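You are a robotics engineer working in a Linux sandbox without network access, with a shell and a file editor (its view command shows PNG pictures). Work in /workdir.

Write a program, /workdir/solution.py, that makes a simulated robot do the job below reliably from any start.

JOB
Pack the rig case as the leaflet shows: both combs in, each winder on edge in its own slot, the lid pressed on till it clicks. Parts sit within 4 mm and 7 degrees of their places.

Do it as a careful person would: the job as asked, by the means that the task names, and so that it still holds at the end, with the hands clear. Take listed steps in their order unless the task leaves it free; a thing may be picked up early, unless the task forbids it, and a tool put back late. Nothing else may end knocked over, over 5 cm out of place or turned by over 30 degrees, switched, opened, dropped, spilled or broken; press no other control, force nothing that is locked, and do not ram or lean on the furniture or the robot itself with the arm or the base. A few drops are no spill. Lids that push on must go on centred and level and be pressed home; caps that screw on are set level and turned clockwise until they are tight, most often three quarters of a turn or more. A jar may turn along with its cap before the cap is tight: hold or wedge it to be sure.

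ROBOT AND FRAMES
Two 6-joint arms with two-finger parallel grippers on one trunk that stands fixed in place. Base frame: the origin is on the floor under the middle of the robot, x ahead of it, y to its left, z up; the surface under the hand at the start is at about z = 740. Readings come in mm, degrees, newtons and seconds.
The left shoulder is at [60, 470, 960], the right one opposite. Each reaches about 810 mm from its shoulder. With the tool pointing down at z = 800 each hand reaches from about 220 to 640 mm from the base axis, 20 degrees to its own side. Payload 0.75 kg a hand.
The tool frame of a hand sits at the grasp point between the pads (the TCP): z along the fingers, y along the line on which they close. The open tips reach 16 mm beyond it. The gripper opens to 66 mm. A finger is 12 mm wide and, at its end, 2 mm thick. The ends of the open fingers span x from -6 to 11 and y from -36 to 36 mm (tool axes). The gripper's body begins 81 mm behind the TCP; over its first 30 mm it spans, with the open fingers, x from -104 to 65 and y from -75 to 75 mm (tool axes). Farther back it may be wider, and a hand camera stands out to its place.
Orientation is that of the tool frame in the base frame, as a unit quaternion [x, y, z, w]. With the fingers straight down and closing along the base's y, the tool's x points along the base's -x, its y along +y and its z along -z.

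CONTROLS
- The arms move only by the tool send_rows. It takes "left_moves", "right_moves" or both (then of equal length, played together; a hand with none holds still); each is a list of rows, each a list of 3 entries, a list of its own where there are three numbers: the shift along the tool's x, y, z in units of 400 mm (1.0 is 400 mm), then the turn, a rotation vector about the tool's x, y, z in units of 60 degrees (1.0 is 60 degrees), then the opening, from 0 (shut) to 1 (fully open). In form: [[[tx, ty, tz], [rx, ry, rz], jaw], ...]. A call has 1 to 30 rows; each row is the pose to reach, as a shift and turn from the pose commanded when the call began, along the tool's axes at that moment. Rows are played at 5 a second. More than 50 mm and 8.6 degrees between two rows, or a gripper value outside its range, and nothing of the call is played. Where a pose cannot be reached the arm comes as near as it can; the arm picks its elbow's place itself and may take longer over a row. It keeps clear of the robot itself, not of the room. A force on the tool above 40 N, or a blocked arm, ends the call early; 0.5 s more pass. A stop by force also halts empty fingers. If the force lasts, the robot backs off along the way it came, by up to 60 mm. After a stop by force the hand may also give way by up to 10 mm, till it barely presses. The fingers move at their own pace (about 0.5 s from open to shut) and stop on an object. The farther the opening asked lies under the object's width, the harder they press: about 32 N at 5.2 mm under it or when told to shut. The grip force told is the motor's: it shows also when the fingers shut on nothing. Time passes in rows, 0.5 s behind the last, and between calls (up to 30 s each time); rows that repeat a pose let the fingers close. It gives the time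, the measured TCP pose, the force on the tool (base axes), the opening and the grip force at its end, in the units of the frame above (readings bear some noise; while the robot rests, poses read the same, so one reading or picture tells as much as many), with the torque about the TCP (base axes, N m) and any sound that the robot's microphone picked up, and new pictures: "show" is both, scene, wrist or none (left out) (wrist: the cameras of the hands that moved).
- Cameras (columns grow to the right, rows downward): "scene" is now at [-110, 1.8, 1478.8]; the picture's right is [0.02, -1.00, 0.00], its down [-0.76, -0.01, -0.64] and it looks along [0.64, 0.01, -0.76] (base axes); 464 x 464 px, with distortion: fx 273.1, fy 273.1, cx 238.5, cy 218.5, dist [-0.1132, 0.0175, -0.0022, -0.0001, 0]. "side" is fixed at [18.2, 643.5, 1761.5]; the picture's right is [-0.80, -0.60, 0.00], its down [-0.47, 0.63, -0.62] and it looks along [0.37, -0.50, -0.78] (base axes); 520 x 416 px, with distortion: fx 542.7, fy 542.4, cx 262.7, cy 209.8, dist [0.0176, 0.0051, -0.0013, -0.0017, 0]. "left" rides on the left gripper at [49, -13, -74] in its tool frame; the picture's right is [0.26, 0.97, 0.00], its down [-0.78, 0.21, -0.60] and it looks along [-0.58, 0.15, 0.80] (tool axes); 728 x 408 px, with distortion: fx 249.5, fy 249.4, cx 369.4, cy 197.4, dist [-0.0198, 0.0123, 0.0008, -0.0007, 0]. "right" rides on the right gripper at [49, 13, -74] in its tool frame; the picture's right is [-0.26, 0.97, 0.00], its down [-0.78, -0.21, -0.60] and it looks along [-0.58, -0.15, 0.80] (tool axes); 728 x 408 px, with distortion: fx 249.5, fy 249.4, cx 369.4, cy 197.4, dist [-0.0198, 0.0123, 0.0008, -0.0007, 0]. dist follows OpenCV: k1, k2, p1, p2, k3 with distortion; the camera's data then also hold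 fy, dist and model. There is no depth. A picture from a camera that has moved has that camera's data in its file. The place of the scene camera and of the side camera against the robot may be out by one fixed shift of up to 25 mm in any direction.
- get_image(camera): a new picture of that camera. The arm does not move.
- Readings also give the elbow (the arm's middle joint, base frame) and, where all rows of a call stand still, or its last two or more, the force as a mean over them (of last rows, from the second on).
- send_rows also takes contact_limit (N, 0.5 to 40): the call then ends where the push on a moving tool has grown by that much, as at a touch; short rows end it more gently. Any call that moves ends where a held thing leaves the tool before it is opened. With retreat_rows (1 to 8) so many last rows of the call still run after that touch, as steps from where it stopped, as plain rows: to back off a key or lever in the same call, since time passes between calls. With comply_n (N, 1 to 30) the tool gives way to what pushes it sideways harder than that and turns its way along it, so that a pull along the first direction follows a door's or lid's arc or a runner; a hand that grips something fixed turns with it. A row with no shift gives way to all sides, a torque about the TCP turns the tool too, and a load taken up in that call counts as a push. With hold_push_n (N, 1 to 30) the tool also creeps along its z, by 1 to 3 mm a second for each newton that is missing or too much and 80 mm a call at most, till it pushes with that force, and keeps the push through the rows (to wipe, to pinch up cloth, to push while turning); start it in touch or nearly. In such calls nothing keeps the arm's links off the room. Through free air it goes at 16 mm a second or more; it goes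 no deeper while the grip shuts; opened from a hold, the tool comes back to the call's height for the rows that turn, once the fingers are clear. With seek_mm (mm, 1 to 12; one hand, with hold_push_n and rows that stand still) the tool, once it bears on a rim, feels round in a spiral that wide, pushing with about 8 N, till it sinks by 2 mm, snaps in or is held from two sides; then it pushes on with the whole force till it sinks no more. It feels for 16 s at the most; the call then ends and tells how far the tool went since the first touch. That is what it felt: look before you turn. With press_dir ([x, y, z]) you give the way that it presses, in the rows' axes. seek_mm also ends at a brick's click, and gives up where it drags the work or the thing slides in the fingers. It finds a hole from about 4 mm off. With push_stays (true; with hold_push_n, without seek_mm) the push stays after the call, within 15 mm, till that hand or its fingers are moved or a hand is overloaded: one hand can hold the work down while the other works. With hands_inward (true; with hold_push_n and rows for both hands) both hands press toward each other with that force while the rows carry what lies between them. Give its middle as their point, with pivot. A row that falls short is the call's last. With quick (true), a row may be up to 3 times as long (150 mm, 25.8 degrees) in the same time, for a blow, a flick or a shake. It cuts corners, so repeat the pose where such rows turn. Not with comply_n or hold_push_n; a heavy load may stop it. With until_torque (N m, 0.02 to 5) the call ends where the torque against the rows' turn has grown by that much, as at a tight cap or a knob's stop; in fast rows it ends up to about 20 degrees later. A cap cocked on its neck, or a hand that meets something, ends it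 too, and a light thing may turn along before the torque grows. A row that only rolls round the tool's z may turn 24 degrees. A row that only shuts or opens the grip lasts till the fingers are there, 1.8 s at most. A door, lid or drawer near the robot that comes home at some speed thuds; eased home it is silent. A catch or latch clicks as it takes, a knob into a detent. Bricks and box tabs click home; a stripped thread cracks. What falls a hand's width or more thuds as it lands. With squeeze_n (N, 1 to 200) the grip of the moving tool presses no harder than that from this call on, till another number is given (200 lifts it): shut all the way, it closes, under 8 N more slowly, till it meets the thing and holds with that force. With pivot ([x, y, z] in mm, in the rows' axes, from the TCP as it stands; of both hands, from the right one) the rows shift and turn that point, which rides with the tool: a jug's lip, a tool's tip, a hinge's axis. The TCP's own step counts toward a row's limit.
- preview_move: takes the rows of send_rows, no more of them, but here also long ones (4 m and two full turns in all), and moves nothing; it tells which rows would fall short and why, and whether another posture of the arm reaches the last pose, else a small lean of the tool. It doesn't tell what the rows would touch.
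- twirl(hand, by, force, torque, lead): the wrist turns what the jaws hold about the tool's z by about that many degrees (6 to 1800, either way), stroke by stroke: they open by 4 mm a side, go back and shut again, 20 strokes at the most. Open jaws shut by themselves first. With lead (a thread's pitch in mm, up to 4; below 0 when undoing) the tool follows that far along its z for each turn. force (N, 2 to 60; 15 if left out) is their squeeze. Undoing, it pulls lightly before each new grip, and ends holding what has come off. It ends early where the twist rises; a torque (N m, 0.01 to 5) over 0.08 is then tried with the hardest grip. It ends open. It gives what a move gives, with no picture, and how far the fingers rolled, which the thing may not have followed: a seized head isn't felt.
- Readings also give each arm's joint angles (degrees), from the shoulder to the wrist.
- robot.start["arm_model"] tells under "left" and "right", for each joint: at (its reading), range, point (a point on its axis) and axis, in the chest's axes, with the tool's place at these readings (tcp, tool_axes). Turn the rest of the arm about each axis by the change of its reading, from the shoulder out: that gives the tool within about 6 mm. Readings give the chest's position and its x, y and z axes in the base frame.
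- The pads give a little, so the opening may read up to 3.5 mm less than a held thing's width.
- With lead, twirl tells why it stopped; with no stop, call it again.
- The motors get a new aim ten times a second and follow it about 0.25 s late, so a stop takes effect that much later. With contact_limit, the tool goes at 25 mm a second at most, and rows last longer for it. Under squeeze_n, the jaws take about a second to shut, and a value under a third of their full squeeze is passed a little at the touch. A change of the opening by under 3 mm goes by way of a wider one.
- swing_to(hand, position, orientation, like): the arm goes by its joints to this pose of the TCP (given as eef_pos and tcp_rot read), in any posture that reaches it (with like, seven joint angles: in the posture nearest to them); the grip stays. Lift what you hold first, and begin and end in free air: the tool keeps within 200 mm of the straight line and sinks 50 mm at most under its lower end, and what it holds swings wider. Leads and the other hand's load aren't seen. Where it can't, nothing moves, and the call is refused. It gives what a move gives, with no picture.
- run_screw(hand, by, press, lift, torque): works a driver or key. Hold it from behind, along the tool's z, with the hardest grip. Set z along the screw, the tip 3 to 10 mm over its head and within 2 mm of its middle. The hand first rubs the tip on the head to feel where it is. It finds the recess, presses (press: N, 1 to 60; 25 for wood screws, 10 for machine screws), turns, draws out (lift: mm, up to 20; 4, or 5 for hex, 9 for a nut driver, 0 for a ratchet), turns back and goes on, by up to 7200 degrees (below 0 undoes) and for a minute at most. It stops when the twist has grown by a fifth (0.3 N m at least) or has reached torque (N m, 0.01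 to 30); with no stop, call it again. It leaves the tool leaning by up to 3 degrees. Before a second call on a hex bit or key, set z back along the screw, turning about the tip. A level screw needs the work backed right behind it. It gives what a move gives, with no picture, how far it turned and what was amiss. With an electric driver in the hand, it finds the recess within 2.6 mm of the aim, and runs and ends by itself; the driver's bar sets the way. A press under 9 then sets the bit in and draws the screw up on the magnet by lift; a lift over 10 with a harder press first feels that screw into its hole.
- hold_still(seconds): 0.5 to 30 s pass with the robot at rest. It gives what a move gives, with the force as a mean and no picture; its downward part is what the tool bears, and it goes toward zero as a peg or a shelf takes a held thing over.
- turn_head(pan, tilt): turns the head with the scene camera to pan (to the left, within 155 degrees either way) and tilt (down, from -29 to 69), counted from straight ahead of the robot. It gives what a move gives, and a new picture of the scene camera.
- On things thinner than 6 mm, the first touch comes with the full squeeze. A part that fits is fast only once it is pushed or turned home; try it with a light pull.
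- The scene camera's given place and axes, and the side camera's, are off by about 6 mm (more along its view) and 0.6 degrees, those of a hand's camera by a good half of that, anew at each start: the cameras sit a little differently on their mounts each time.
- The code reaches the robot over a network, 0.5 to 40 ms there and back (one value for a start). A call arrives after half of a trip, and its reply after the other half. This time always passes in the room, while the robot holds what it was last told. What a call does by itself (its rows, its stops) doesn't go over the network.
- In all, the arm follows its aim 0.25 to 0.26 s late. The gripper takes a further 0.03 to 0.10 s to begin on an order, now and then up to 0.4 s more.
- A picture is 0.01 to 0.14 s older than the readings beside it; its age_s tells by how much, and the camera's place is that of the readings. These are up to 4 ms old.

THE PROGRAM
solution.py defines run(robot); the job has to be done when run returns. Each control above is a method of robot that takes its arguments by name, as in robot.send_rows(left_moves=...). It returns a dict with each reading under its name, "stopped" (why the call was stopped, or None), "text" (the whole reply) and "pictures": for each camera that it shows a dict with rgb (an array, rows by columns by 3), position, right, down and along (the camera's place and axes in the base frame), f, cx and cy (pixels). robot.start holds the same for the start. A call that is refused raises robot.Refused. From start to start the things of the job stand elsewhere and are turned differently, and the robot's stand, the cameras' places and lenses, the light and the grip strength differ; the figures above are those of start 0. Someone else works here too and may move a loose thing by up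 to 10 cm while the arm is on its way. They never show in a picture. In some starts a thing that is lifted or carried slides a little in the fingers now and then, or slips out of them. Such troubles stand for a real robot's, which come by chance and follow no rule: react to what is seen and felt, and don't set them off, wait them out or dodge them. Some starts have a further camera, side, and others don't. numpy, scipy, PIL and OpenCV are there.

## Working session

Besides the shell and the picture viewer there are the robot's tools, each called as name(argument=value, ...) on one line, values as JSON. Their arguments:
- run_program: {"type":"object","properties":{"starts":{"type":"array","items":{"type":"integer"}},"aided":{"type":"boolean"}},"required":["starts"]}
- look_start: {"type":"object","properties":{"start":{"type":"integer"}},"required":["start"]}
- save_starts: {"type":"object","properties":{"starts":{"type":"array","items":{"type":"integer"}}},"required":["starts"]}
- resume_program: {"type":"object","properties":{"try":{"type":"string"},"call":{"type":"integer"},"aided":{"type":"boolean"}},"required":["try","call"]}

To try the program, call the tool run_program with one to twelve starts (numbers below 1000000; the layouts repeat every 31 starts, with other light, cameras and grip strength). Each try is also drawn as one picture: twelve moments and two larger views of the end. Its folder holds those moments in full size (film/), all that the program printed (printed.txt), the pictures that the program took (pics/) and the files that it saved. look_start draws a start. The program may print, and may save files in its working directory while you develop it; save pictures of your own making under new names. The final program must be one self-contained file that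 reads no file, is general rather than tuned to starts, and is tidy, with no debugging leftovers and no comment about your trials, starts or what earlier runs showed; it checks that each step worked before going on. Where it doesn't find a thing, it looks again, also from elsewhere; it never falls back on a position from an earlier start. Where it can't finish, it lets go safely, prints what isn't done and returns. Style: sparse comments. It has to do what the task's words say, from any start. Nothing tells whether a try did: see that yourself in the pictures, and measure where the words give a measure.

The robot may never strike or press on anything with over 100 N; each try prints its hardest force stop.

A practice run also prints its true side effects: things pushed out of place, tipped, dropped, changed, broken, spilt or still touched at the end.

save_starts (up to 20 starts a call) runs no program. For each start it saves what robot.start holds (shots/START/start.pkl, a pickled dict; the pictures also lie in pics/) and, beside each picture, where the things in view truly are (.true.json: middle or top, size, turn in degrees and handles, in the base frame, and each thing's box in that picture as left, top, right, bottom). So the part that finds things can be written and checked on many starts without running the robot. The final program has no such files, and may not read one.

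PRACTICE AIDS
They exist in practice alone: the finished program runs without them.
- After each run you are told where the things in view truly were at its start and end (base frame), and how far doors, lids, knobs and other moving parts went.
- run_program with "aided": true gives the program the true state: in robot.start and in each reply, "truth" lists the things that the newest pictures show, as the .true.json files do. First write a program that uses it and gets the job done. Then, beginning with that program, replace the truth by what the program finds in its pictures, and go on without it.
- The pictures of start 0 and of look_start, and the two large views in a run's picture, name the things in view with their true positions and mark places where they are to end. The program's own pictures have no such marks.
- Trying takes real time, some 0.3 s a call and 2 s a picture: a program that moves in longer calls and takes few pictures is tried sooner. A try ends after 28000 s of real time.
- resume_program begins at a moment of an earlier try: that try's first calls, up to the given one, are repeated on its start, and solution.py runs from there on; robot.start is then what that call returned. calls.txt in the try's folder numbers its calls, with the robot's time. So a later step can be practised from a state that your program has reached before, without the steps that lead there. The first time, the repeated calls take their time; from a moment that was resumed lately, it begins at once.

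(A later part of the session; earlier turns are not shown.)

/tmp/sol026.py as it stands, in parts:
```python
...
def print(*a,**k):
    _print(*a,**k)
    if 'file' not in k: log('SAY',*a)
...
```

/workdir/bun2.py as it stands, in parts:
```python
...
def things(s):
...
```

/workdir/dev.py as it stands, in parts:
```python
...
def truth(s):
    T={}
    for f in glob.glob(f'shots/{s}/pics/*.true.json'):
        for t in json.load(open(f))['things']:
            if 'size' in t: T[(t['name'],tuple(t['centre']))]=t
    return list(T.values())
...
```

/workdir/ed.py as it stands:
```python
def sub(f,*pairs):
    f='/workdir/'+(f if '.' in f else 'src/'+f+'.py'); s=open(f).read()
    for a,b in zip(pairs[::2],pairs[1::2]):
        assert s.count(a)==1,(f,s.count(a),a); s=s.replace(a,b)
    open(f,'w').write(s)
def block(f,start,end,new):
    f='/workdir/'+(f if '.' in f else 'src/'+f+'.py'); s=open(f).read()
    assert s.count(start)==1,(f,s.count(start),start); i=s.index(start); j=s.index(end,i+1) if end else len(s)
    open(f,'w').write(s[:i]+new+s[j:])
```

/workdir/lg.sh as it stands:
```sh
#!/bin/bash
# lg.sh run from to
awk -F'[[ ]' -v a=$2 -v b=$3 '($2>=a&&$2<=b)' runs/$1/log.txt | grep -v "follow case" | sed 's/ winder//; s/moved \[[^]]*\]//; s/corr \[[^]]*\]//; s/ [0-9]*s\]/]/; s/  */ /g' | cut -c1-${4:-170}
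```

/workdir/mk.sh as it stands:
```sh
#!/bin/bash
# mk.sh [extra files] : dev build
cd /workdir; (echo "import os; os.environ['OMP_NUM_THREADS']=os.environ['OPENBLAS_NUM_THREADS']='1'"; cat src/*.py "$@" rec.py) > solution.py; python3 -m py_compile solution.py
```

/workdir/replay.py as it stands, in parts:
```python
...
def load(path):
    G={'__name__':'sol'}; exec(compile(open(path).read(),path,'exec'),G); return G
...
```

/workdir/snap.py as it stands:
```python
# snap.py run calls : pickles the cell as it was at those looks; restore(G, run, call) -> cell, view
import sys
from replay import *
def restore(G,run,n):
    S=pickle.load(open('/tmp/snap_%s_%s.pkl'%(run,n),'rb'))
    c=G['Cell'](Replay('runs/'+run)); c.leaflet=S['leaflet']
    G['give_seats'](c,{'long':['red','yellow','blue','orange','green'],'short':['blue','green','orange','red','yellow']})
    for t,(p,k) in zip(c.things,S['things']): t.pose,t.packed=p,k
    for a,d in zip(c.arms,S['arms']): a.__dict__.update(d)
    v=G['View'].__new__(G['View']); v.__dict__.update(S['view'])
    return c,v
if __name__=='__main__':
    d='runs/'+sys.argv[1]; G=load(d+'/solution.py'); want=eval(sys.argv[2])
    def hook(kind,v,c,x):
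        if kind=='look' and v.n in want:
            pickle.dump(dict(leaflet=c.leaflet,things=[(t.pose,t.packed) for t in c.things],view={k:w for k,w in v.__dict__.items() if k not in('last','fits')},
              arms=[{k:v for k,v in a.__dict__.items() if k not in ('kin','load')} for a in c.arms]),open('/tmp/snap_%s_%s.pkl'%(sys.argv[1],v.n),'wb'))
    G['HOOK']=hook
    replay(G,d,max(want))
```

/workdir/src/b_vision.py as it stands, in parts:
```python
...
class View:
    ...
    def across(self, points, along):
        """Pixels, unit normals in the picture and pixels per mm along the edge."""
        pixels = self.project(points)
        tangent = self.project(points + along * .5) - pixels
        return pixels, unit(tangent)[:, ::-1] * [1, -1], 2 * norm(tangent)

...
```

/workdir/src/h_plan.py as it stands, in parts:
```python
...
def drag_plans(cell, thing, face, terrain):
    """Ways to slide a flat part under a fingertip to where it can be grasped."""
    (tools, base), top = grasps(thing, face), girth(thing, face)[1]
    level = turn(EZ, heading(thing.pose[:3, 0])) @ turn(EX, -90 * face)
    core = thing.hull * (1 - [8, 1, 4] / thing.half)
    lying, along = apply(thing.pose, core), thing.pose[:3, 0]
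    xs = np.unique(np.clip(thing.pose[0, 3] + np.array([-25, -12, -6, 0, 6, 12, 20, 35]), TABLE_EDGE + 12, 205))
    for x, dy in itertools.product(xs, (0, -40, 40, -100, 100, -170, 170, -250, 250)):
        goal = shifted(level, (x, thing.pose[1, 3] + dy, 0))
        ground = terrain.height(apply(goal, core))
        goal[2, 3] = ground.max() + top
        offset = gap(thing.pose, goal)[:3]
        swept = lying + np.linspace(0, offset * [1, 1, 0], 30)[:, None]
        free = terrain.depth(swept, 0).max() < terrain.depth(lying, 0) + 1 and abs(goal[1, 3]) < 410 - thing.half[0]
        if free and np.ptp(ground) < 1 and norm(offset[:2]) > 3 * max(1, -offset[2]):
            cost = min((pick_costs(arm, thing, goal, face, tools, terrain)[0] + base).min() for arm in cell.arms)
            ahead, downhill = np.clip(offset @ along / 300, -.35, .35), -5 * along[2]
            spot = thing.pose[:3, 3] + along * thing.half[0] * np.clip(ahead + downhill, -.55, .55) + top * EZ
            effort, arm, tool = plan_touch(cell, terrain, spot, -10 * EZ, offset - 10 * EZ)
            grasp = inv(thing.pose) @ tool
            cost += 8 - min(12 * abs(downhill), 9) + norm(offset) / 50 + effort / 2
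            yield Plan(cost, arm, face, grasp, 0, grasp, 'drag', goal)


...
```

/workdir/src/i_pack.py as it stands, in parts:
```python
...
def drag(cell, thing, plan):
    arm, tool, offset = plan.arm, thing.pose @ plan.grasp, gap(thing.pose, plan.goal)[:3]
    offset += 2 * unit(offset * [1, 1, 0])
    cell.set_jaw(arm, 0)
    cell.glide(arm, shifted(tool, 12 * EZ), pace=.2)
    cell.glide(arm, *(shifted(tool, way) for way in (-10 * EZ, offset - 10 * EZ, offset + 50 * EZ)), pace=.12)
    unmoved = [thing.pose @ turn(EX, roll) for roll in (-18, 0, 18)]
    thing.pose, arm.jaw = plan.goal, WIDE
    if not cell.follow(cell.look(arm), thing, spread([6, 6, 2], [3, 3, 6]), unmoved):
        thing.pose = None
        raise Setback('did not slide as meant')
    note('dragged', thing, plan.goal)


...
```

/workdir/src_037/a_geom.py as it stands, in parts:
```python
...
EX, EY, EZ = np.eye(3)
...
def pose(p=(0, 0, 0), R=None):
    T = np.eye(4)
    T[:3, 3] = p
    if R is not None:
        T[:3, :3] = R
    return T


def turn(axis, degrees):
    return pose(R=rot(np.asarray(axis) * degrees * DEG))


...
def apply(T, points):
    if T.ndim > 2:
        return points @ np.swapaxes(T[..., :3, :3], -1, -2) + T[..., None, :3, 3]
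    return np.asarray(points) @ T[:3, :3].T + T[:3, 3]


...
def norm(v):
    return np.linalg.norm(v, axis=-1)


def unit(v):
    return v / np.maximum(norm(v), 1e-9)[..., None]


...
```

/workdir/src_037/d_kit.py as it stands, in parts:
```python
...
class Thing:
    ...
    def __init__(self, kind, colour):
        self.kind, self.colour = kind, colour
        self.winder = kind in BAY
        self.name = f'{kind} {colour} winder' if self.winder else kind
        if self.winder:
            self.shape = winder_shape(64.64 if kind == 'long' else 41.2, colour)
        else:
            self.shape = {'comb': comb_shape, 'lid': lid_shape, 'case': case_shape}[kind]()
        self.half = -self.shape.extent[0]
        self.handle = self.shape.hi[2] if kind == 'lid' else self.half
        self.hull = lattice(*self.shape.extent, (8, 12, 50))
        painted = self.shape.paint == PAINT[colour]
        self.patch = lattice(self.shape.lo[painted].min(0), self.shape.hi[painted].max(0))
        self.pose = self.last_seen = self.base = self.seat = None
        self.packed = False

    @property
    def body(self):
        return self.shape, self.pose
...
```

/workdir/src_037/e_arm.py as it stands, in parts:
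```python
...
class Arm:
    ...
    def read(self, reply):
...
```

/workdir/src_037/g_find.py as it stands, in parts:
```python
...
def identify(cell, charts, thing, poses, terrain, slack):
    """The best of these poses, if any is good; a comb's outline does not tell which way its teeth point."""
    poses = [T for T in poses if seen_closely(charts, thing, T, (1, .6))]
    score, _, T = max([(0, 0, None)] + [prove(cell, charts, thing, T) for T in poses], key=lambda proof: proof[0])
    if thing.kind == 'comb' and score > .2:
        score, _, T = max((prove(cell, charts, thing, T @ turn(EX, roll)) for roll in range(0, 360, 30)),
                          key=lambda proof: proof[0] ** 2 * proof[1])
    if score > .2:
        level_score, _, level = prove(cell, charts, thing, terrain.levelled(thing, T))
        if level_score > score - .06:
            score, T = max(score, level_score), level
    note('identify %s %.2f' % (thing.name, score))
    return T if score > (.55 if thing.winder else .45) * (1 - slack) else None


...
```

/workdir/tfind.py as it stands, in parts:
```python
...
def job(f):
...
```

```bash
cd /workdir && export OMP_NUM_THREADS=1 && cat > /tmp/e3.py <<'E'
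from ed import *
sub('h_plan','''    lying, along = apply(thing.pose, core), thing.pose[:3, 0]
''','''    lying, (along, across, _) = apply(thing.pose, core), (thing.pose @ turn(EX, 90 * face))[:3, :3].T
''','''            cost += 8 - min(12 * abs(downhill), 9) + norm(offset) / 50 + effort / 2
''','''            cost += 8 - min(12 * abs(downhill), 9) + norm(offset) / 50 + effort / 2
            cost += 60 * across[2] ** 2 + thing.drags ** 2
''')
sub('d_kit','''        self.packed = False

    @property
    def body''','''        self.packed, self.drags = False, 0

    @property
    def body''')
sub('i_pack','''    offset += 2 * unit(offset * [1, 1, 0])
''','''    offset += 2 * unit(offset * [1, 1, 0])
    thing.drags += 1
''')
E
PYTHONPATH=. python3 /tmp/e3.py; ./mk.sh; python3 /tmp/tp2.py | sed 's/np.int64//g; s/np.float64//g'; grep "identify.*orange" runs/037_start12404/log.txt | head -4; grep -h "PLAN.* drag" runs/03[3-7]*/log.txt | grep -v "short blue" | wc -l
```

```text
413 True [163.7 350.4  -2.7] [-0.01  0.01  1.  ] [((80), (0.72)), ((67), (0.67)), ((71), (0.65)), ((99), (0.68)), ((55), (0.52))]
   left aside 58.6 face 3 pad [0.  0.  3.8] pitch 40 skew [ -0.  -0. -40.] z [ 0.59  0.27 -0.76] strain 3.5 crowd 4.0
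   left pass 51.1 face 3 pad [0.  0.  3.6] pitch 32 skew [ -5.   2. -40.] z [ 0.52  0.15 -0.84] strain 1.4 crowd 0.5
   left drag 75.4 face 3 pad [ 4.2 -1.6 11.1] pitch 27 skew [0. 0. 0.] z [ 0.46 -0.2  -0.87] strain 0.0 crowd 0.0
436 True [165.  350.5  -0.7] [ 0.45 -0.23  0.86] [((50), (0.49)), ((47), (0.51)), ((47), (0.55)), ((59), (0.5)), ((90), (1.0))]
   left aside 10.9 face 2 pad [12.  0.  8.] pitch 16 skew [15.  0. -0.] z [ 0.48 -0.55 -0.68] strain 0.1 crowd 0.0
   left drag 98.6 face 3 pad [-2.7  4.4 10.2] pitch 52 skew [0. 0. 0.] z [ 0.46 -0.2  -0.87] strain 0.0 crowd 0.0
496 True [142.4 360.9   0.4] [-0.68 -0.02 -0.73] [((99), (1.0)), ((87), (0.85)), ((90), (0.89)), ((57), (0.57)), ((54), (0.42))]
   left aside 27.9 face 0 pad [-12.   0.  12.] pitch 0 skew [10. -0.  0.] z [ 0.6  -0.01 -0.8 ] strain 0.0 crowd 15.1
   left drag 50.3 face 1 pad [3.  6.4 9.5] pitch -66 skew [0. 0. 0.] z [ 0.46 -0.2  -0.87] strain 0.0 crowd 0.0
[31 64s]  identify long orange winder 0.70
[31 64s]  identify short orange winder 0.77
12
```

resume_program(try="037_start12433", call=486)

```text
start 12433: the program ran to its end; ended at 2556 s after 1114 calls; force stops 0; side effects: none; picture: runs/038_start12433/film.png
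truly, at the start (base frame, mm): slotted comb middle [311.0, -110.0, 755.0], turned -178.0 degrees; long red winder middle [474.0, 157.0, 767.0], turned -90.0 degrees; long yellow winder middle [520.0, 157.0, 767.0], turned -90.0 degrees; long blue winder middle [344.0, 156.0, 767.0], turned 121.0 degrees; long orange winder middle [652.0, 57.0, 755.0], turned -90.0 degrees; long green winder middle [428.0, 157.0, 767.0], turned -90.0 degrees; slotted comb middle [630.0, -126.0, 760.0], turned 6.0 degrees; short blue winder middle [670.0, 196.0, 751.0], turned -116.0 degrees; short green winder middle [600.0, 35.0, 767.0], turned -90.0 degrees; short orange winder middle [375.0, -170.0, 767.0], turned 103.0 degrees; short red winder middle [375.0, 57.0, 767.0], turned 17.0 degrees; short yellow winder middle [508.0, 35.0, 767.0], turned -90.0 degrees; case lid middle [480.0, -444.0, 777.0], turned -21.0 degrees; red boot sock middle [527.0, 394.0, 745.0], its own corners (two of the hem, then the upper outer ends) [[708.0, 350.0, 748.0], [534.0, 478.0, 743.0], [334.0, 378.0, 743.0], [370.0, 315.0, 752.0]], the middle of its top edge [555.0, 383.0, 746.0], 100% lying open; rig case middle [507.0, -155.0, 764.0], turned -90.0 degrees; case kit board middle [482.0, -155.0, 750.0], turned -90.0 degrees
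truly, at the end (base frame, mm): slotted comb middle [507.0, -109.0, 764.0], turned -90.0 degrees; long red winder middle [392.0, -125.0, 767.0], turned -91.0 degrees; long yellow winder middle [377.0, 26.0, 767.0], turned -90.0 degrees; long blue winder middle [493.0, -111.0, 778.0], turned 85.0 degrees; long orange winder middle [363.0, -124.0, 767.0], turned 90.0 degrees; long green winder middle [559.0, -104.0, 781.0], turned -89.0 degrees; slotted comb middle [508.0, -225.0, 771.0], turned -91.0 degrees; short blue winder middle [650.0, 205.0, 752.0], turned -90.0 degrees; short green winder middle [480.0, -223.0, 778.0], turned -91.0 degrees; short orange winder middle [361.0, -274.0, 767.0], turned 90.0 degrees; short red winder middle [601.0, -334.0, 767.0], turned 90.0 degrees; short yellow winder middle [558.0, -219.0, 786.0], turned -91.0 degrees; case lid middle [480.0, -444.0, 777.0], turned -21.0 degrees; red boot sock middle [527.0, 394.0, 745.0], its own corners (two of the hem, then the upper outer ends) [[708.0, 350.0, 748.0], [534.0, 478.0, 743.0], [334.0, 378.0, 743.0], [370.0, 315.0, 752.0]], the middle of its top edge [555.0, 383.0, 746.0], 100% lying open; red boot sock middle [527.0, 331.0, 743.0], its own corners (two of the hem, then the upper outer ends) [[708.0, 287.0, 746.0], [533.0, 415.0, 741.0], [333.0, 316.0, 742.0], [370.0, 250.0, 746.0]], the middle of its top edge [555.0, 319.0, 742.0], 100% lying open
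comb: does not go in
comb: not where it was set down
comb: not where it was
comb: no grasp in reach
comb: no grasp in reach
comb: no grasp in reach
comb: no grasp in reach
comb: no grasp in reach
comb: slipped out of the fingers
comb: no grasp in reach
comb: no grasp in reach
comb: no grasp in reach
comb: no grasp in reach
comb: no grasp in reach
Stopped: gave up on the comb. Not in place: comb, comb, long red winder, long orange winder, long yellow winder, long green winder, long blue winder, short red winder, short orange winder, short yellow winder, short green winder, short blue winder, lid. The lid is not pressed home.
```

```bash
cd /workdir && cat mk.sh && cat > x_resume.py <<'E'


_take_stock=take_stock
def take_stock(cell,*sure,charts=None):
    if charts:
        for t in cell.things:
            if t.name not in ('short blue winder','lid'): t.pose=t.home; t.packed=True
    _take_stock(cell,*sure,charts=charts)
def close_case(cell): raise SystemExit
TRIES=3
E
./mk.sh x_resume.py; ./lg.sh 038_start12433 25 75 170 | grep -v "look" | head -40
```

```text
#!/bin/bash
# mk.sh [extra files] : dev build
cd /workdir; (echo "import os; os.environ['OMP_NUM_THREADS']=os.environ['OPENBLAS_NUM_THREADS']='1'"; cat src/*.py "$@" rec.py) > solution.py; python3 -m py_compile solution.py
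[26] leaflet {'long': ['red', 'yellow', 'blue', 'orange', 'green'], 'short': ['blue', 'green', 'orange', 'red', 'yellow']}
[26] identify lid 0.70
[26] identify comb 0.12
[28] identify comb 0.10
[30] identify comb 0.12
[32] identify comb 0.12
[32] identify comb 0.12
[32] identify comb 0.12
[34] identify comb 0.12
[36] identify comb 0.09
[39] identify comb 0.09
[42] identify comb 0.09
[44] identify comb 0.33
[46] identify comb 0.33
[48] identify comb 0.29
[51] identify comb 0.29
[51] identify comb 0.29
[51] identify comb 0.29
[53] identify comb 0.13
[55] identify comb 0.00
[58] identify comb 0.00
[60] identify comb 0.34
[63] identify comb 0.34
[65] identify comb 0.34
[68] identify comb 0.34
[70] identify comb 0.34
[72] identify comb 0.34
[74] identify comb 0.34
[74] identify long red 0.76
[74] identify long orange 0.68
[74] identify long yellow 0.86
[74] identify long green 0.87
[74] identify long blue 0.73
[74] identify short red 0.70
[74] identify short orange 0.73
[74] identify short yellow 0.78
[74] identify short green 0.74
[74] identify short blue 0.83
```

resume_program(try="037_start12433", call=486)

```text
start 12433: the program ran to its end; ended at 984 s after 117 calls; force stops 0; side effects: none; picture: runs/039_start12433/film.png
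truly, at the start (base frame, mm): slotted comb middle [311.0, -110.0, 755.0], turned -178.0 degrees; long red winder middle [474.0, 157.0, 767.0], turned -90.0 degrees; long yellow winder middle [520.0, 157.0, 767.0], turned -90.0 degrees; long blue winder middle [344.0, 156.0, 767.0], turned 121.0 degrees; long orange winder middle [652.0, 57.0, 755.0], turned -90.0 degrees; long green winder middle [428.0, 157.0, 767.0], turned -90.0 degrees; slotted comb middle [630.0, -126.0, 760.0], turned 6.0 degrees; short blue winder middle [670.0, 196.0, 751.0], turned -116.0 degrees; short green winder middle [600.0, 35.0, 767.0], turned -90.0 degrees; short orange winder middle [375.0, -170.0, 767.0], turned 103.0 degrees; short red winder middle [375.0, 57.0, 767.0], turned 17.0 degrees; short yellow winder middle [508.0, 35.0, 767.0], turned -90.0 degrees; case lid middle [480.0, -444.0, 777.0], turned -21.0 degrees; red boot sock middle [527.0, 394.0, 745.0], its own corners (two of the hem, then the upper outer ends) [[708.0, 350.0, 748.0], [534.0, 478.0, 743.0], [334.0, 378.0, 743.0], [370.0, 315.0, 752.0]], the middle of its top edge [555.0, 383.0, 746.0], 100% lying open; rig case middle [507.0, -155.0, 764.0], turned -90.0 degrees; case kit board middle [482.0, -155.0, 750.0], turned -90.0 degrees
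truly, at the end (base frame, mm): slotted comb middle [507.0, -110.0, 764.0], turned -90.0 degrees; long red winder middle [455.0, -111.0, 774.0], turned -90.0 degrees; long yellow winder middle [481.0, -112.0, 774.0], turned -90.0 degrees; long blue winder middle [507.0, -110.0, 774.0], turned 91.0 degrees; long orange winder middle [533.0, -109.0, 774.0], turned -88.0 degrees; long green winder middle [559.0, -110.0, 774.0], turned -89.0 degrees; slotted comb middle [506.0, -224.0, 764.0], turned -90.0 degrees; short blue winder middle [454.0, -225.0, 774.0], turned -90.0 degrees; short green winder middle [480.0, -224.0, 774.0], turned -90.0 degrees; short orange winder middle [506.0, -226.0, 774.0], turned -90.0 degrees; short red winder middle [532.0, -223.0, 774.0], turned 90.0 degrees; short yellow winder middle [558.0, -223.0, 774.0], turned -90.0 degrees; case lid middle [480.0, -444.0, 777.0], turned -21.0 degrees; rig case middle [507.0, -155.0, 764.0], turned -90.0 degrees; case kit board middle [482.0, -155.0, 750.0], turned -90.0 degrees; red boot sock middle [527.0, 394.0, 745.0], its own corners (two of the hem, then the upper outer ends) [[708.0, 350.0, 748.0], [534.0, 478.0, 743.0], [334.0, 378.0, 743.0], [370.0, 315.0, 752.0]], the middle of its top edge [555.0, 383.0, 746.0], 100% lying open
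short blue winder: did not slide as meant
```

```bash
cd /workdir; ./lg.sh 039_start12433 26 120 190 | grep -v "look left n\|look right n\|confirm\|\] p " | head -70; ./mk.sh
```

```text
[26] leaflet {'long': ['red', 'yellow', 'blue', 'orange', 'green'], 'short': ['blue', 'green', 'orange', 'red', 'yellow']}
[26] identify lid 0.67
[26] identify short blue 0.57
[26] PLAN short blue at [145.3 360.4 -5.8] left drag cost 41.86 face 1 pad [0.2 4.5 10.5] pitch -59.0 skew [0. 0. 0.] goal [180.3 360.4 -7.5] lean 90.0
[30] look left UNLOCATED n 0 share 0.0 w 65.9
[30] follow short blue True 0 0.0 
[30] PLAN short blue at [140. 358.1 -6.2] left drag cost 29.1 face 1 pad [1.6 1.7 11.3] pitch -45.94 skew [0. 0. 0.] goal [175. 358.1 -7.5] lean 90.0
[32] follow short blue True 32 0.34 
[32] PLAN short blue at [137.8 360.1 -6. ] left drag cost 12.82 face 1 pad [-4.4 -5.2 9.9] pitch -7.72 skew [0. 0. 0.] goal [112.8 320.1 4.5] lean 90.0
[34] follow short blue True 67 0.6 
[34] PLAN short blue at [140.9 349.6 -5.4] left drag cost 30.3 face 1 pad [1.3 2. 11.2] pitch -47.52 skew [0. 0. 0.] goal [175.9 349.6 -7.5] lean 90.0
[36] follow short blue True 4 0.14 
[41] look left UNLOCATED n 0 share 0.0 w 66.0
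[41] follow short blue False 0 0.0 
[41] SAY short blue: did not slide as meant
[46] identify short blue 0.84
[54] follow comb False 0 0.0 
[59] follow comb False 0 0.0 
[59] PLAN short blue at [141.5 360.9 1.1] left aside cost 21.52 face 0 pad [-12. 0. 12.] pitch -0.0 skew [10. 0. 0.] goal [-130. 210. 15.] lean 0.0
[62] follow short blue True 40 0.25 
[63] pickmiss 0 [-5.2 -7.9] jaw 17.8 span 10.8
[64] pickmiss 1 [0.3 -8. ] jaw 17.8 span 10.8
[66] follow short blue True 109 0.89 
[66] pickmiss 2 [-1. -3.5] jaw 17.8 span 10.8
[67] pickmiss 3 [1. -0.2] jaw 17.8 span 10.8
[68] grasp off [-1.1 0.7 -0.6 -0. 0.1 0.2]
[70] move left err [-1.5 1.1 -6.9 0. 0.9 -0. ] dq*10 [1.5 5.3 0.5 -8.2 -0.4 6.5] q [-30. 47. 69. 26. 35. -138.]
[71] follow short blue True 60 0.85 
[71] held [-0. -1. 0.]
[74] aligned off [1.4 -1.3 15.6 -0.4 -0.1 -0.1]
[83] follow short blue True 61 0.95 
[83] released off [0.4 0.4 -0. -0.5 -0.5 -0. ]
[83] PLAN short blue at [-129.6 210.4 15. ] right home cost 0.03 face 0 pad [0. 0. 8.] pitch 16.0 skew [0. 0. 0.] goal [-53.2 -69. 22. ] lean 0.01
[86] follow short blue True 50 0.98 
[87] pickmiss 0 [0.4 -7.1] jaw 24.9 span 8.9
[88] pickmiss 1 [-0.9 -9.8] jaw 24.9 span 8.9
[90] follow short blue True 141 0.91 
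[90] pickmiss 2 [0.5 -2.2] jaw 24.9 span 8.9
[91] pickmiss 3 [1.3 1. ] jaw 24.9 span 8.9
[92] grasp off [-1.2 0.7 0.4 -0.3 -0.6 0.1]
[95] follow short blue True 127 0.88 
[95] held [-0. -0. -0.]
[97] follow comb False 0 0.0 
[97] follow short blue True 109 0.89 
[98] aligned off [-0.1 -0.4 26.6 -0. -0. -0. ]
[99] follow comb False 0 0.0 
[99] follow comb True 79 0.84 
[99] follow comb True 82 0.81 
[99] follow short blue True 107 0.89 
[110] follow short blue True 55 0.98 
[110] released off [0.3 0.6 -0.1 -0.6 0.3 0.1]
[116] follow comb False 11 0.73 
```

```bash
cd /workdir && export OMP_NUM_THREADS=1; grep -c UNLOCATED runs/03[3467]*/log.txt | grep -v ":0" | sed 's/runs.//; s/.log.txt//' | tr '\n' ' '; cat > /tmp/e4.py <<'E'
from ed import *
sub('g_find','''    """The best of these poses, if any is good; a comb's outline does not tell which way its teeth point."""
''','''    """The best of these poses, if any is good; an outline does not tell how far a comb or a winder is rolled over."""
''','''    if thing.kind == 'comb' and score > .2:
        score, _, T = max((prove(cell, charts, thing, T @ turn(EX, roll)) for roll in range(0, 360, 30)),
''','''    if score > .2 and (thing.kind == 'comb' or thing.winder and score < .7):
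        rolls = range(0, 180 if thing.winder else 360, 30)
        score, _, T = max((prove(cell, charts, thing, T @ turn(EX, roll)) for roll in rolls),
''')
E
PYTHONPATH=. python3 /tmp/e4.py; python3 tfind.py mk runs/039_start12433; cat > /tmp/tp4.py <<'E'
import sys,glob,pickle,cv2,numpy as np
G={}; exec(''.join(open(x).read() for x in sorted(glob.glob('src/*.py'))),G); G['note']=print
class R: start=pickle.load(open('/workdir/shots/0/start.pkl','rb'))
c=G['Cell'](R); D=pickle.load(open('ds/f_039_start12433.pkl','rb')); c.leaflet=D['leaflet']; charts=[]
for p in D['views']:
    v=G['View']({**p,'rgb':cv2.imdecode(p['png'],1)},p['reach'],p['spacing']); v.clear=p['clear']; charts.append(G['Chart'](v))
G['give_seats'](c,{'long':['red','yellow','blue','orange','green'],'short':['blue','green','orange','red','yellow']})
for t in c.things[:11]: t.pose=t.home
op=G['prove']
def prove(*a):
    r=op(*a); print(round(r[0],2),r[1],r[2][:3,3].round(1),r[2][:3,1].round(2)); return r
G['search'](c,charts,c.lid); G['prove']=prove; G['search'](c,charts,c.things[11])
E
python3 /tmp/tp4.py; mv ds/f_039_start12433.pkl /tmp/
```

```text
033_start18612:1 033_start18615:1 033_start18616:30 034_start18619:1 034_start18624:6 034_start18626:2 034_start18628:1 036_start12454:1 036_start15509:4 036_start31004:2 037_start12415:1 037_start12426:7 037_start12433:38 037_start12450:1 [ WARN:0@0.614] global loadsave.cpp:275 findDecoder imread_('runs/039_start12433/pics/000_right.png'): can't open/read file: check file path/integrity
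multiprocessing.pool.RemoteTraceback: 
"""
Traceback (most recent call last):
  File "/workdir/tfind.py", line 12, in mk
    G['take_stock']=stop; R.replay(G,d)
                          ~~~~~~~~^^^^^
  File "/workdir/replay.py", line 29, in replay
    try: G['run'](Replay(d,until))
                  ~~~~~~^^^^^^^^^
  File "/workdir/replay.py", line 16, in __init__
    s.d=d; s.L=records(d)[:until+1]; s.n=0; s.start=with_rgb(d,0,s.L[0][2]); s.nums=sorted({int(os.path.basename(f).split('_')[0]) for f in glob.glob(d+'/pics/*.png')})[1:]
                                                    ~~~~~~~~^^^^^^^^^^^^^^^
  File "/workdir/replay.py", line 11, in with_rgb
    r=dict(r); r['pictures']={c:{**p,'rgb':cv2.imread('%s/pics/%03d_%s.png'%(d,n,c))[...,::-1]} for c,p in r['pictures'].items()}
                                           ~~~~~~~~~~~~~~~~~~~~~~~~~~~~~~~~~~~~~~~~~^^^^^^^^^^
TypeError: 'NoneType' object is not subscriptable
"""

The above exception was the direct cause of the following exception:

Traceback (most recent call last):
  File "/workdir/tfind.py", line 33, in <module>
    if sys.argv[1]=='mk': mp.Pool(2).map(mk,sys.argv[2:],1)
                          ~~~~~~~~~~~~~~^^^^^^^^^^^^^^^^^^^
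TypeError: 'NoneType' object is not subscriptable
Traceback (most recent call last):
  File "/tmp/tp4.py", line 4, in <module>
    c=G['Cell'](R); D=pickle.load(open('ds/f_039_start12433.pkl','rb')); c.leaflet=D['leaflet']; charts=[]
                                  ~~~~^^^^^^^^^^^^^^^^^^^^^^^^^^^^^^^^
FileNotFoundError: [Errno 2] No such file or directory: 'ds/f_039_start12433.pkl'
mv: cannot stat 'ds/f_039_start12433.pkl': No such file or directory
```

```bash
cd /workdir && export OMP_NUM_THREADS=1; ls runs/039_start12433/pics | head -8; head -4 runs/039_start12433/log.txt | cut -c1-120; for r in 034_start18624 036_start15509 037_start12426 034_start18626; do echo == $r; grep -B2 -A1 UNLOCATED runs/$r/log.txt | sed 's/ winder//; s/moved \[[^]]*\]//; s/corr \[[^]]*\]//; s/  */ /g' | cut -c1-150 | grep -v "^--\|pickmiss\|move left\|move right" | head -22; done
```

```text
537_right.json
537_right.png
538_left.json
538_left.png
541_scene.json
541_scene.png
543_left.json
543_left.png
[5 792s] look left  mount 1.00 n 878 share 0.93 corr [-4.8 19.5 -3.7 2.4 0.2 1. ] w 65.9
[7 796s] look left  mount 1.00 n 654 share 0.87 corr [-0.7 -0.4 0.8 -0.1 -0. -0. ] w 65.9
[9 799s] look left  mount 1.00 n 503 share 0.96 corr [0.6 -0.1 -0.2 -0. -0.1 -0. ] w 65.9
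[11 802s] look left  mount 1.00 n 715 share 0.91 corr [-0.1 0.1 0. 0. -0.1 -0. ] w 65.9
== 034_start18624
[427 658s] released off [-0.2 0.9 1. -1. -0.1 -0.2]
[427 658s] PLAN short blue at [162.7 303.5 -6.9] left drag cost 44.39 face 1 pad [6.1 -1.3 11.3] pitch -32.36 skew [0. 0. 0.] goal [174.7 343.5 -7.5] 
[430 669s] look left UNLOCATED n 0 share 0.0 w 65.9
[430 669s] follow short blue True 125 0.95 
[435 680s] look left UNLOCATED n 0 share 0.0 w 65.9
[435 680s] follow short blue True 25 0.25 
[435 680s] dragged off [2.1 -0.5 -0.2 -0.2 0.7 -0.3]
[435 680s] PLAN short blue at [176.8 343. -7.7] left drag cost 40.51 face 1 pad [0.3 -1.7 11.3] pitch -30.47 skew [0. 0. 0.] goal [164.8 343. -7.5] le
[437 684s] look left UNLOCATED n 0 share 0.0 w 65.9
[437 684s] follow short blue True 137 0.97 
[441 693s] look left UNLOCATED n 25 share 1.0 w 65.9
[441 693s] follow short blue True 62 0.45 
[441 693s] dragged off [0.2 0.9 -0.2 0.4 0.6 0.5]
[441 693s] PLAN short blue at [165. 343.8 -7.8] left drag cost 43.88 face 1 pad [-0.6 -1.7 11.3] pitch -30.57 skew [0. 0. 0.] goal [177. 343.8 -7.5] l
[443 698s] look left UNLOCATED n 20 share 0.07 w 65.9
[443 698s] follow short blue True 142 0.95 
[447 707s] look left UNLOCATED n 0 share 0.0 w 65.9
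[447 707s] follow short blue True 123 0.83 
== 036_start15509
[178 292s] follow long blue True 130 0.96 
[179 294s] aligned off [0.3 -0.1 32.4 -0. 0. 0.1]
[180 295s] look left UNLOCATED n 177 share 0.43 w 9.0
[180 295s] follow comb True 160 0.87 
[232 366s] follow long red True 108 0.78 
[233 368s] aligned off [-0.3 0.1 29.8 0.1 0.1 -0.2]
[234 369s] look left UNLOCATED n 125 share 0.51 w 9.0
[234 369s] follow comb True 93 0.98 
[455 691s] look left UNLOCATED n 122 share 0.41 w 25.1
[455 691s] follow short blue True 108 0.91 
[469 712s] p 0.0 f 3.3 w 0 off [-1.4 0.5 3.1 0.3 0.1 0.3]
[470 713s] p 0.9 f 4.6 w 0 off [-0.5 0.5 0.5 0.1 0. 0.3]
[473 717s] look left UNLOCATED n 264 share 0.53 w 66.0
[473 717s] follow short blue True 93 0.88 
== 037_start12426
[62 116s] look right UNLOCATED n 38 share 0.86 w 46.1
[62 116s] follow comb True 334 0.97 
[436 660s] released off [0. -0.9 0.2 -0.6 0.3 0.2]
[436 660s] PLAN short blue at [157.9 -26.3 -7.5] right drag cost 22.43 face 3 pad [-12.5 -1.6 11.3] pitch -30.62 skew [0. 0. 0.] goal [169.9 -126.3 -7
[438 668s] look right UNLOCATED n 14 share 0.93 w 66.1
[438 668s] follow short blue True 112 0.91 
[443 680s] look right UNLOCATED n 0 share 0.0 w 66.1
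[443 680s] follow short blue False 15 0.1 
[463 726s] confirm short green 112 0.93
[463 726s] PLAN short blue at [178.1 33.5 -6.5] right drag cost 26.77 face 1 pad [-19.4 -0.8 11.5] pitch -39.14 skew [0. 0. 0.] goal [172.1 -136.5 -7.
[465 735s] look right UNLOCATED n 0 share 0.0 w 66.1
[465 735s] follow short blue True 80 0.86 
[471 751s] look right UNLOCATED n 0 share 0.0 w 66.1
[471 751s] follow short blue True 159 0.94 
[471 751s] dragged off [8. 20.8 -0.5 0.4 0.1 -0.6]
[471 751s] PLAN short blue at [180.1 -115.7 -8.1] right drag cost 18.77 face 1 pad [-2.1 -2. 11.2] pitch -28.58 skew [0. 0. 0.] goal [174.1 -115.7 -7.
[473 759s] look right UNLOCATED n 0 share 0.0 w 66.1
[473 759s] follow short blue True 129 0.87 
[477 768s] look right UNLOCATED n 17 share 1.0 w 66.1
[477 768s] follow short blue True 151 0.89 
== 034_start18626
[68 128s] look right UNLOCATED n 35 share 0.95 w 45.9
[68 128s] follow comb True 328 0.95 
[443 673s] look right n 52 share 0.98 w 66.0
[443 673s] follow short blue True 147 0.91 
[448 683s] look right UNLOCATED n 0 share 0.0 w 66.0
[448 683s] follow short blue True 25 0.14 
```

```bash
cd /workdir; for r in 034_start18624 037_start12426 034_start18626 034_start18628; do echo == $r; grep "PLAN short blue\|dragged\|SAY" runs/$r/log.txt | sed 's/ winder//; s/ [0-9]*s\]/]/; s/  */ /g; s/lean.*//' | cut -c1-170 | head -26; done; for r in runs/0[23]*; do n=${r##*start}; case $((n % 31)) in 3|6|24|26|28) [ -f $r/log.txt ] && echo -n "${r#runs/}($((n%31))):$(grep -c 'dragged\|did not slide' $r/log.txt) ";; esac; done
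```

```text
== 034_start18624
[427] PLAN short blue at [162.7 303.5 -6.9] left drag cost 44.39 face 1 pad [6.1 -1.3 11.3] pitch -32.36 skew [0. 0. 0.] goal [174.7 343.5 -7.5] 
[435] dragged off [2.1 -0.5 -0.2 -0.2 0.7 -0.3]
[435] PLAN short blue at [176.8 343. -7.7] left drag cost 40.51 face 1 pad [0.3 -1.7 11.3] pitch -30.47 skew [0. 0. 0.] goal [164.8 343. -7.5] 
[441] dragged off [0.2 0.9 -0.2 0.4 0.6 0.5]
[441] PLAN short blue at [165. 343.8 -7.8] left drag cost 43.88 face 1 pad [-0.6 -1.7 11.3] pitch -30.57 skew [0. 0. 0.] goal [177. 343.8 -7.5] 
[447] dragged off [2.4 -1.4 -0.2 0.2 0.6 -0.4]
[447] PLAN short blue at [179.4 342.4 -7.8] left pass cost 41.31 face 1 pad [0. -0. 3.6] pitch 32.0 skew [0. 0. 40.] goal [-106.2 44.9 85. ] 
[460] PLAN short blue at [-103.9 44.9 85.5] right home cost 23.49 face 2 pad [-24. 0. 8.] pitch -40.0 skew [-10. -0. -0.] goal [-52.4 -67.8 22. ] 
[541] SAY The case is packed and its lid has clicked.
== 037_start12426
[436] PLAN short blue at [157.9 -26.3 -7.5] right drag cost 22.43 face 3 pad [-12.5 -1.6 11.3] pitch -30.62 skew [0. 0. 0.] goal [169.9 -126.3 -7.5] 
[443] SAY short blue: did not slide as meant
[463] PLAN short blue at [178.1 33.5 -6.5] right drag cost 26.77 face 1 pad [-19.4 -0.8 11.5] pitch -39.14 skew [0. 0. 0.] goal [172.1 -136.5 -7.5] 
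[471] dragged off [8. 20.8 -0.5 0.4 0.1 -0.6]
[471] PLAN short blue at [180.1 -115.7 -8.1] right drag cost 18.77 face 1 pad [-2.1 -2. 11.2] pitch -28.58 skew [0. 0. 0.] goal [174.1 -115.7 -7.5] 
[477] dragged off [1.5 1.4 -0.1 -0. 0.8 -0.4]
[477] PLAN short blue at [175.6 -114.3 -7.6] right pass cost 14.54 face 1 pad [-12. 0. 3.6] pitch 32.0 skew [-0. 0. -16.] goal [-118.2 157.8 85. ] 
[489] PLAN short blue at [-116.2 155.7 84.2] left aside cost 7.88 face 2 pad [24. -0. 8.] pitch -0.0 skew [0. 0. 0.] goal [-130. 150. 15.] 
[514] PLAN short blue at [-130.3 150. 15.2] right home cost 0.03 face 2 pad [0. 0. 8.] pitch 16.0 skew [0. 0. 0.] goal [-51.8 -68.4 21.9] 
[587] SAY The case is packed and its lid has clicked.
== 034_start18626
[441] PLAN short blue at [158.1 -26.3 -7.5] right drag cost 23.41 face 3 pad [-3.9 -1.7 11.3] pitch -30.47 skew [0. 0. 0.] goal [170.1 -66.3 -7.5] 
[448] dragged off [1.7 7.5 -0.1 0.8 0.4 -0.4]
[448] PLAN short blue at [171.7 -58.8 -7.7] right pass cost 19.65 face 3 pad [-24. 0. 3.6] pitch 32.0 skew [0. 0. -16.] goal [-114.5 160.7 85. ] 
[462] PLAN short blue at [-113.8 161.3 84.5] left aside cost 6.6 face 0 pad [12. -0. 8.] pitch -0.0 skew [0. 0. 0.] goal [-130. 150. 15.] 
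[486] PLAN short blue at [-129.7 149.9 15.1] right home cost 0.22 face 0 pad [0. 0. 8.] pitch 16.0 skew [0. 0. 0.] goal [-50.8 -67.9 21.9] 
[561] SAY The case is packed and its lid has clicked.
== 034_start18628
[128] dragged off [2.9 -11.5 -0. -0.8 0. -0. ]
[448] PLAN short blue at [80. 370.7 15.4] left home cost 0.91 face 0 pad [0. 0. 8.] pitch 32.0 skew [0. 0. 0.] goal [-52.5 -68.9 21.8] 
[522] SAY The case is packed and its lid has clicked.
024_start6203(3):1 024_start6206(6):1 024_start6224(24):1 024_start6226(26):1 024_start6228(28):1 026_start9303(3):2 026_start9326(26):3 026_start9328(28):1 034_start18624(24):3 034_start18626(26):1 034_start18628(28):1 037_start12426(26):3 
```

```bash
cd /workdir && export OMP_NUM_THREADS=1; mkdir -p /tmp/rr/runs && rm -rf /tmp/rr/runs/* && cp -r runs/039_start12433 /tmp/rr/runs/ && (cd /tmp/rr/runs/039_start12433/pics && mv 537_right.png 000_right.png && mv 538_left.png 000_left.png) && mkdir -p /tmp/rr/ds && (cd /tmp/rr && PYTHONPATH=/workdir python3 /workdir/tfind.py mk runs/039_start12433 2>&1 | tail -3); sed -i "s#'ds/f_039#'/tmp/rr/ds/f_039#" /tmp/tp4.py; python3 /tmp/tp4.py 2>&1 | tail -20
```

```text
  File "/workdir/tfind.py", line 3, in <module>
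    import numpy as np, cv2, dev
ModuleNotFoundError: No module named 'cv2'
Traceback (most recent call last):
  File "/tmp/tp4.py", line 4, in <module>
    c=G['Cell'](R); D=pickle.load(open('/tmp/rr/ds/f_039_start12433.pkl','rb')); c.leaflet=D['leaflet']; charts=[]
                                  ~~~~^^^^^^^^^^^^^^^^^^^^^^^^^^^^^^^^^^^^^^^^
FileNotFoundError: [Errno 2] No such file or directory: '/tmp/rr/ds/f_039_start12433.pkl'
```

```bash
cd /tmp/rr && export OMP_NUM_THREADS=1; python3 /workdir/tfind.py mk runs/039_start12433 2>&1 | tail -3; cd /workdir; python3 /tmp/tp4.py 2>&1 | tail -20
```

```text
identify lid 0.67
0.57 120 [145.3 360.4  -5.8] [0.53 0.   0.85]
0.36 108 [134.3 360.1  13.5] [-1.   -0.01 -0.02]
0.7 137 [142.2 360.3  -0.6] [0.68 0.01 0.73]
0.77 148 [142.9 360.4  -2.9] [ 0.67 -0.01  0.74]
0.17 114 [135.7 360.3  -5.3] [ 0.97 -0.    0.25]
-0.23 61 [142.3 360.5 -11.4] [ 0.78  0.01 -0.63]
-0.05 15 [145.3 360.4  -5.8] [ 0.47 -0.   -0.88]
0.04 68 [142.2 360.5  -8.9] [-0.11  0.01 -0.99]
0.05 70 [143.3 360.3 -10.2] [ 0.1  -0.01  1.  ]
identify short blue winder 0.77
```

```bash
cd /workdir && export OMP_NUM_THREADS=1; python3 tfind.py src 2>&1 | tail -12; python3 final.py; cp solution.py final_040.py; cp -r src src_040
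```

```text
winder 300 unfound 47 score pct [0.68 0.72 0.82] err [  0.6   1.5 207.5] tilt [ 0.6  2.2 12.3]
lid 30 unfound 2 score pct [0.49 0.56 0.7 ] err [0.8 3.2 5.2] tilt [0.3 0.8 1.6]
034_start18618 short orange winder 0.78 2.82 10.87
034_start18619 lid 0.49 5.19 0.98
034_start18621 long red winder 0.73 2.96 12.28
037_start12404 short orange winder 0.78 207.51 6.88
037_start12433 short green winder 0.71 4.53 3.96
037_start12445 short yellow winder 0.72 2.26 7.19
unused ['_', '__init__', '__len__', 'run']
long [] lines 1998 False
```

```bash
cd /workdir && export OMP_NUM_THREADS=1; python3 - <<'E'
import sys
sys.argv=['x','src']
exec(open('tfind.py').read().split("if sys.argv[1]=='mk'")[0])
for s in ('src','src_037'):
    sys.argv[1]=s
    for r in job('ds/f_037_start12404.pkl'):
        if 'orange' in r[1]: print(s,r)
for t in dev.truth(4):
    if 'orange' in t['name']: print(t['name'],t['centre'])
E
```

```text
src ('037_start12404', 'long orange winder', -1, nan, nan)
src ('037_start12404', 'short orange winder', 0.78, np.float64(207.5113035049112), np.float64(6.884790969255687))
src_037 ('037_start12404', 'long orange winder', -1, nan, nan)
src_037 ('037_start12404', 'short orange winder', 0.77, np.float64(0.4173912542274664), np.float64(0.6437824222892251))
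long orange winder [719.0, 286.0, 763.0]
short orange winder [512.0, 185.0, 767.0]
```

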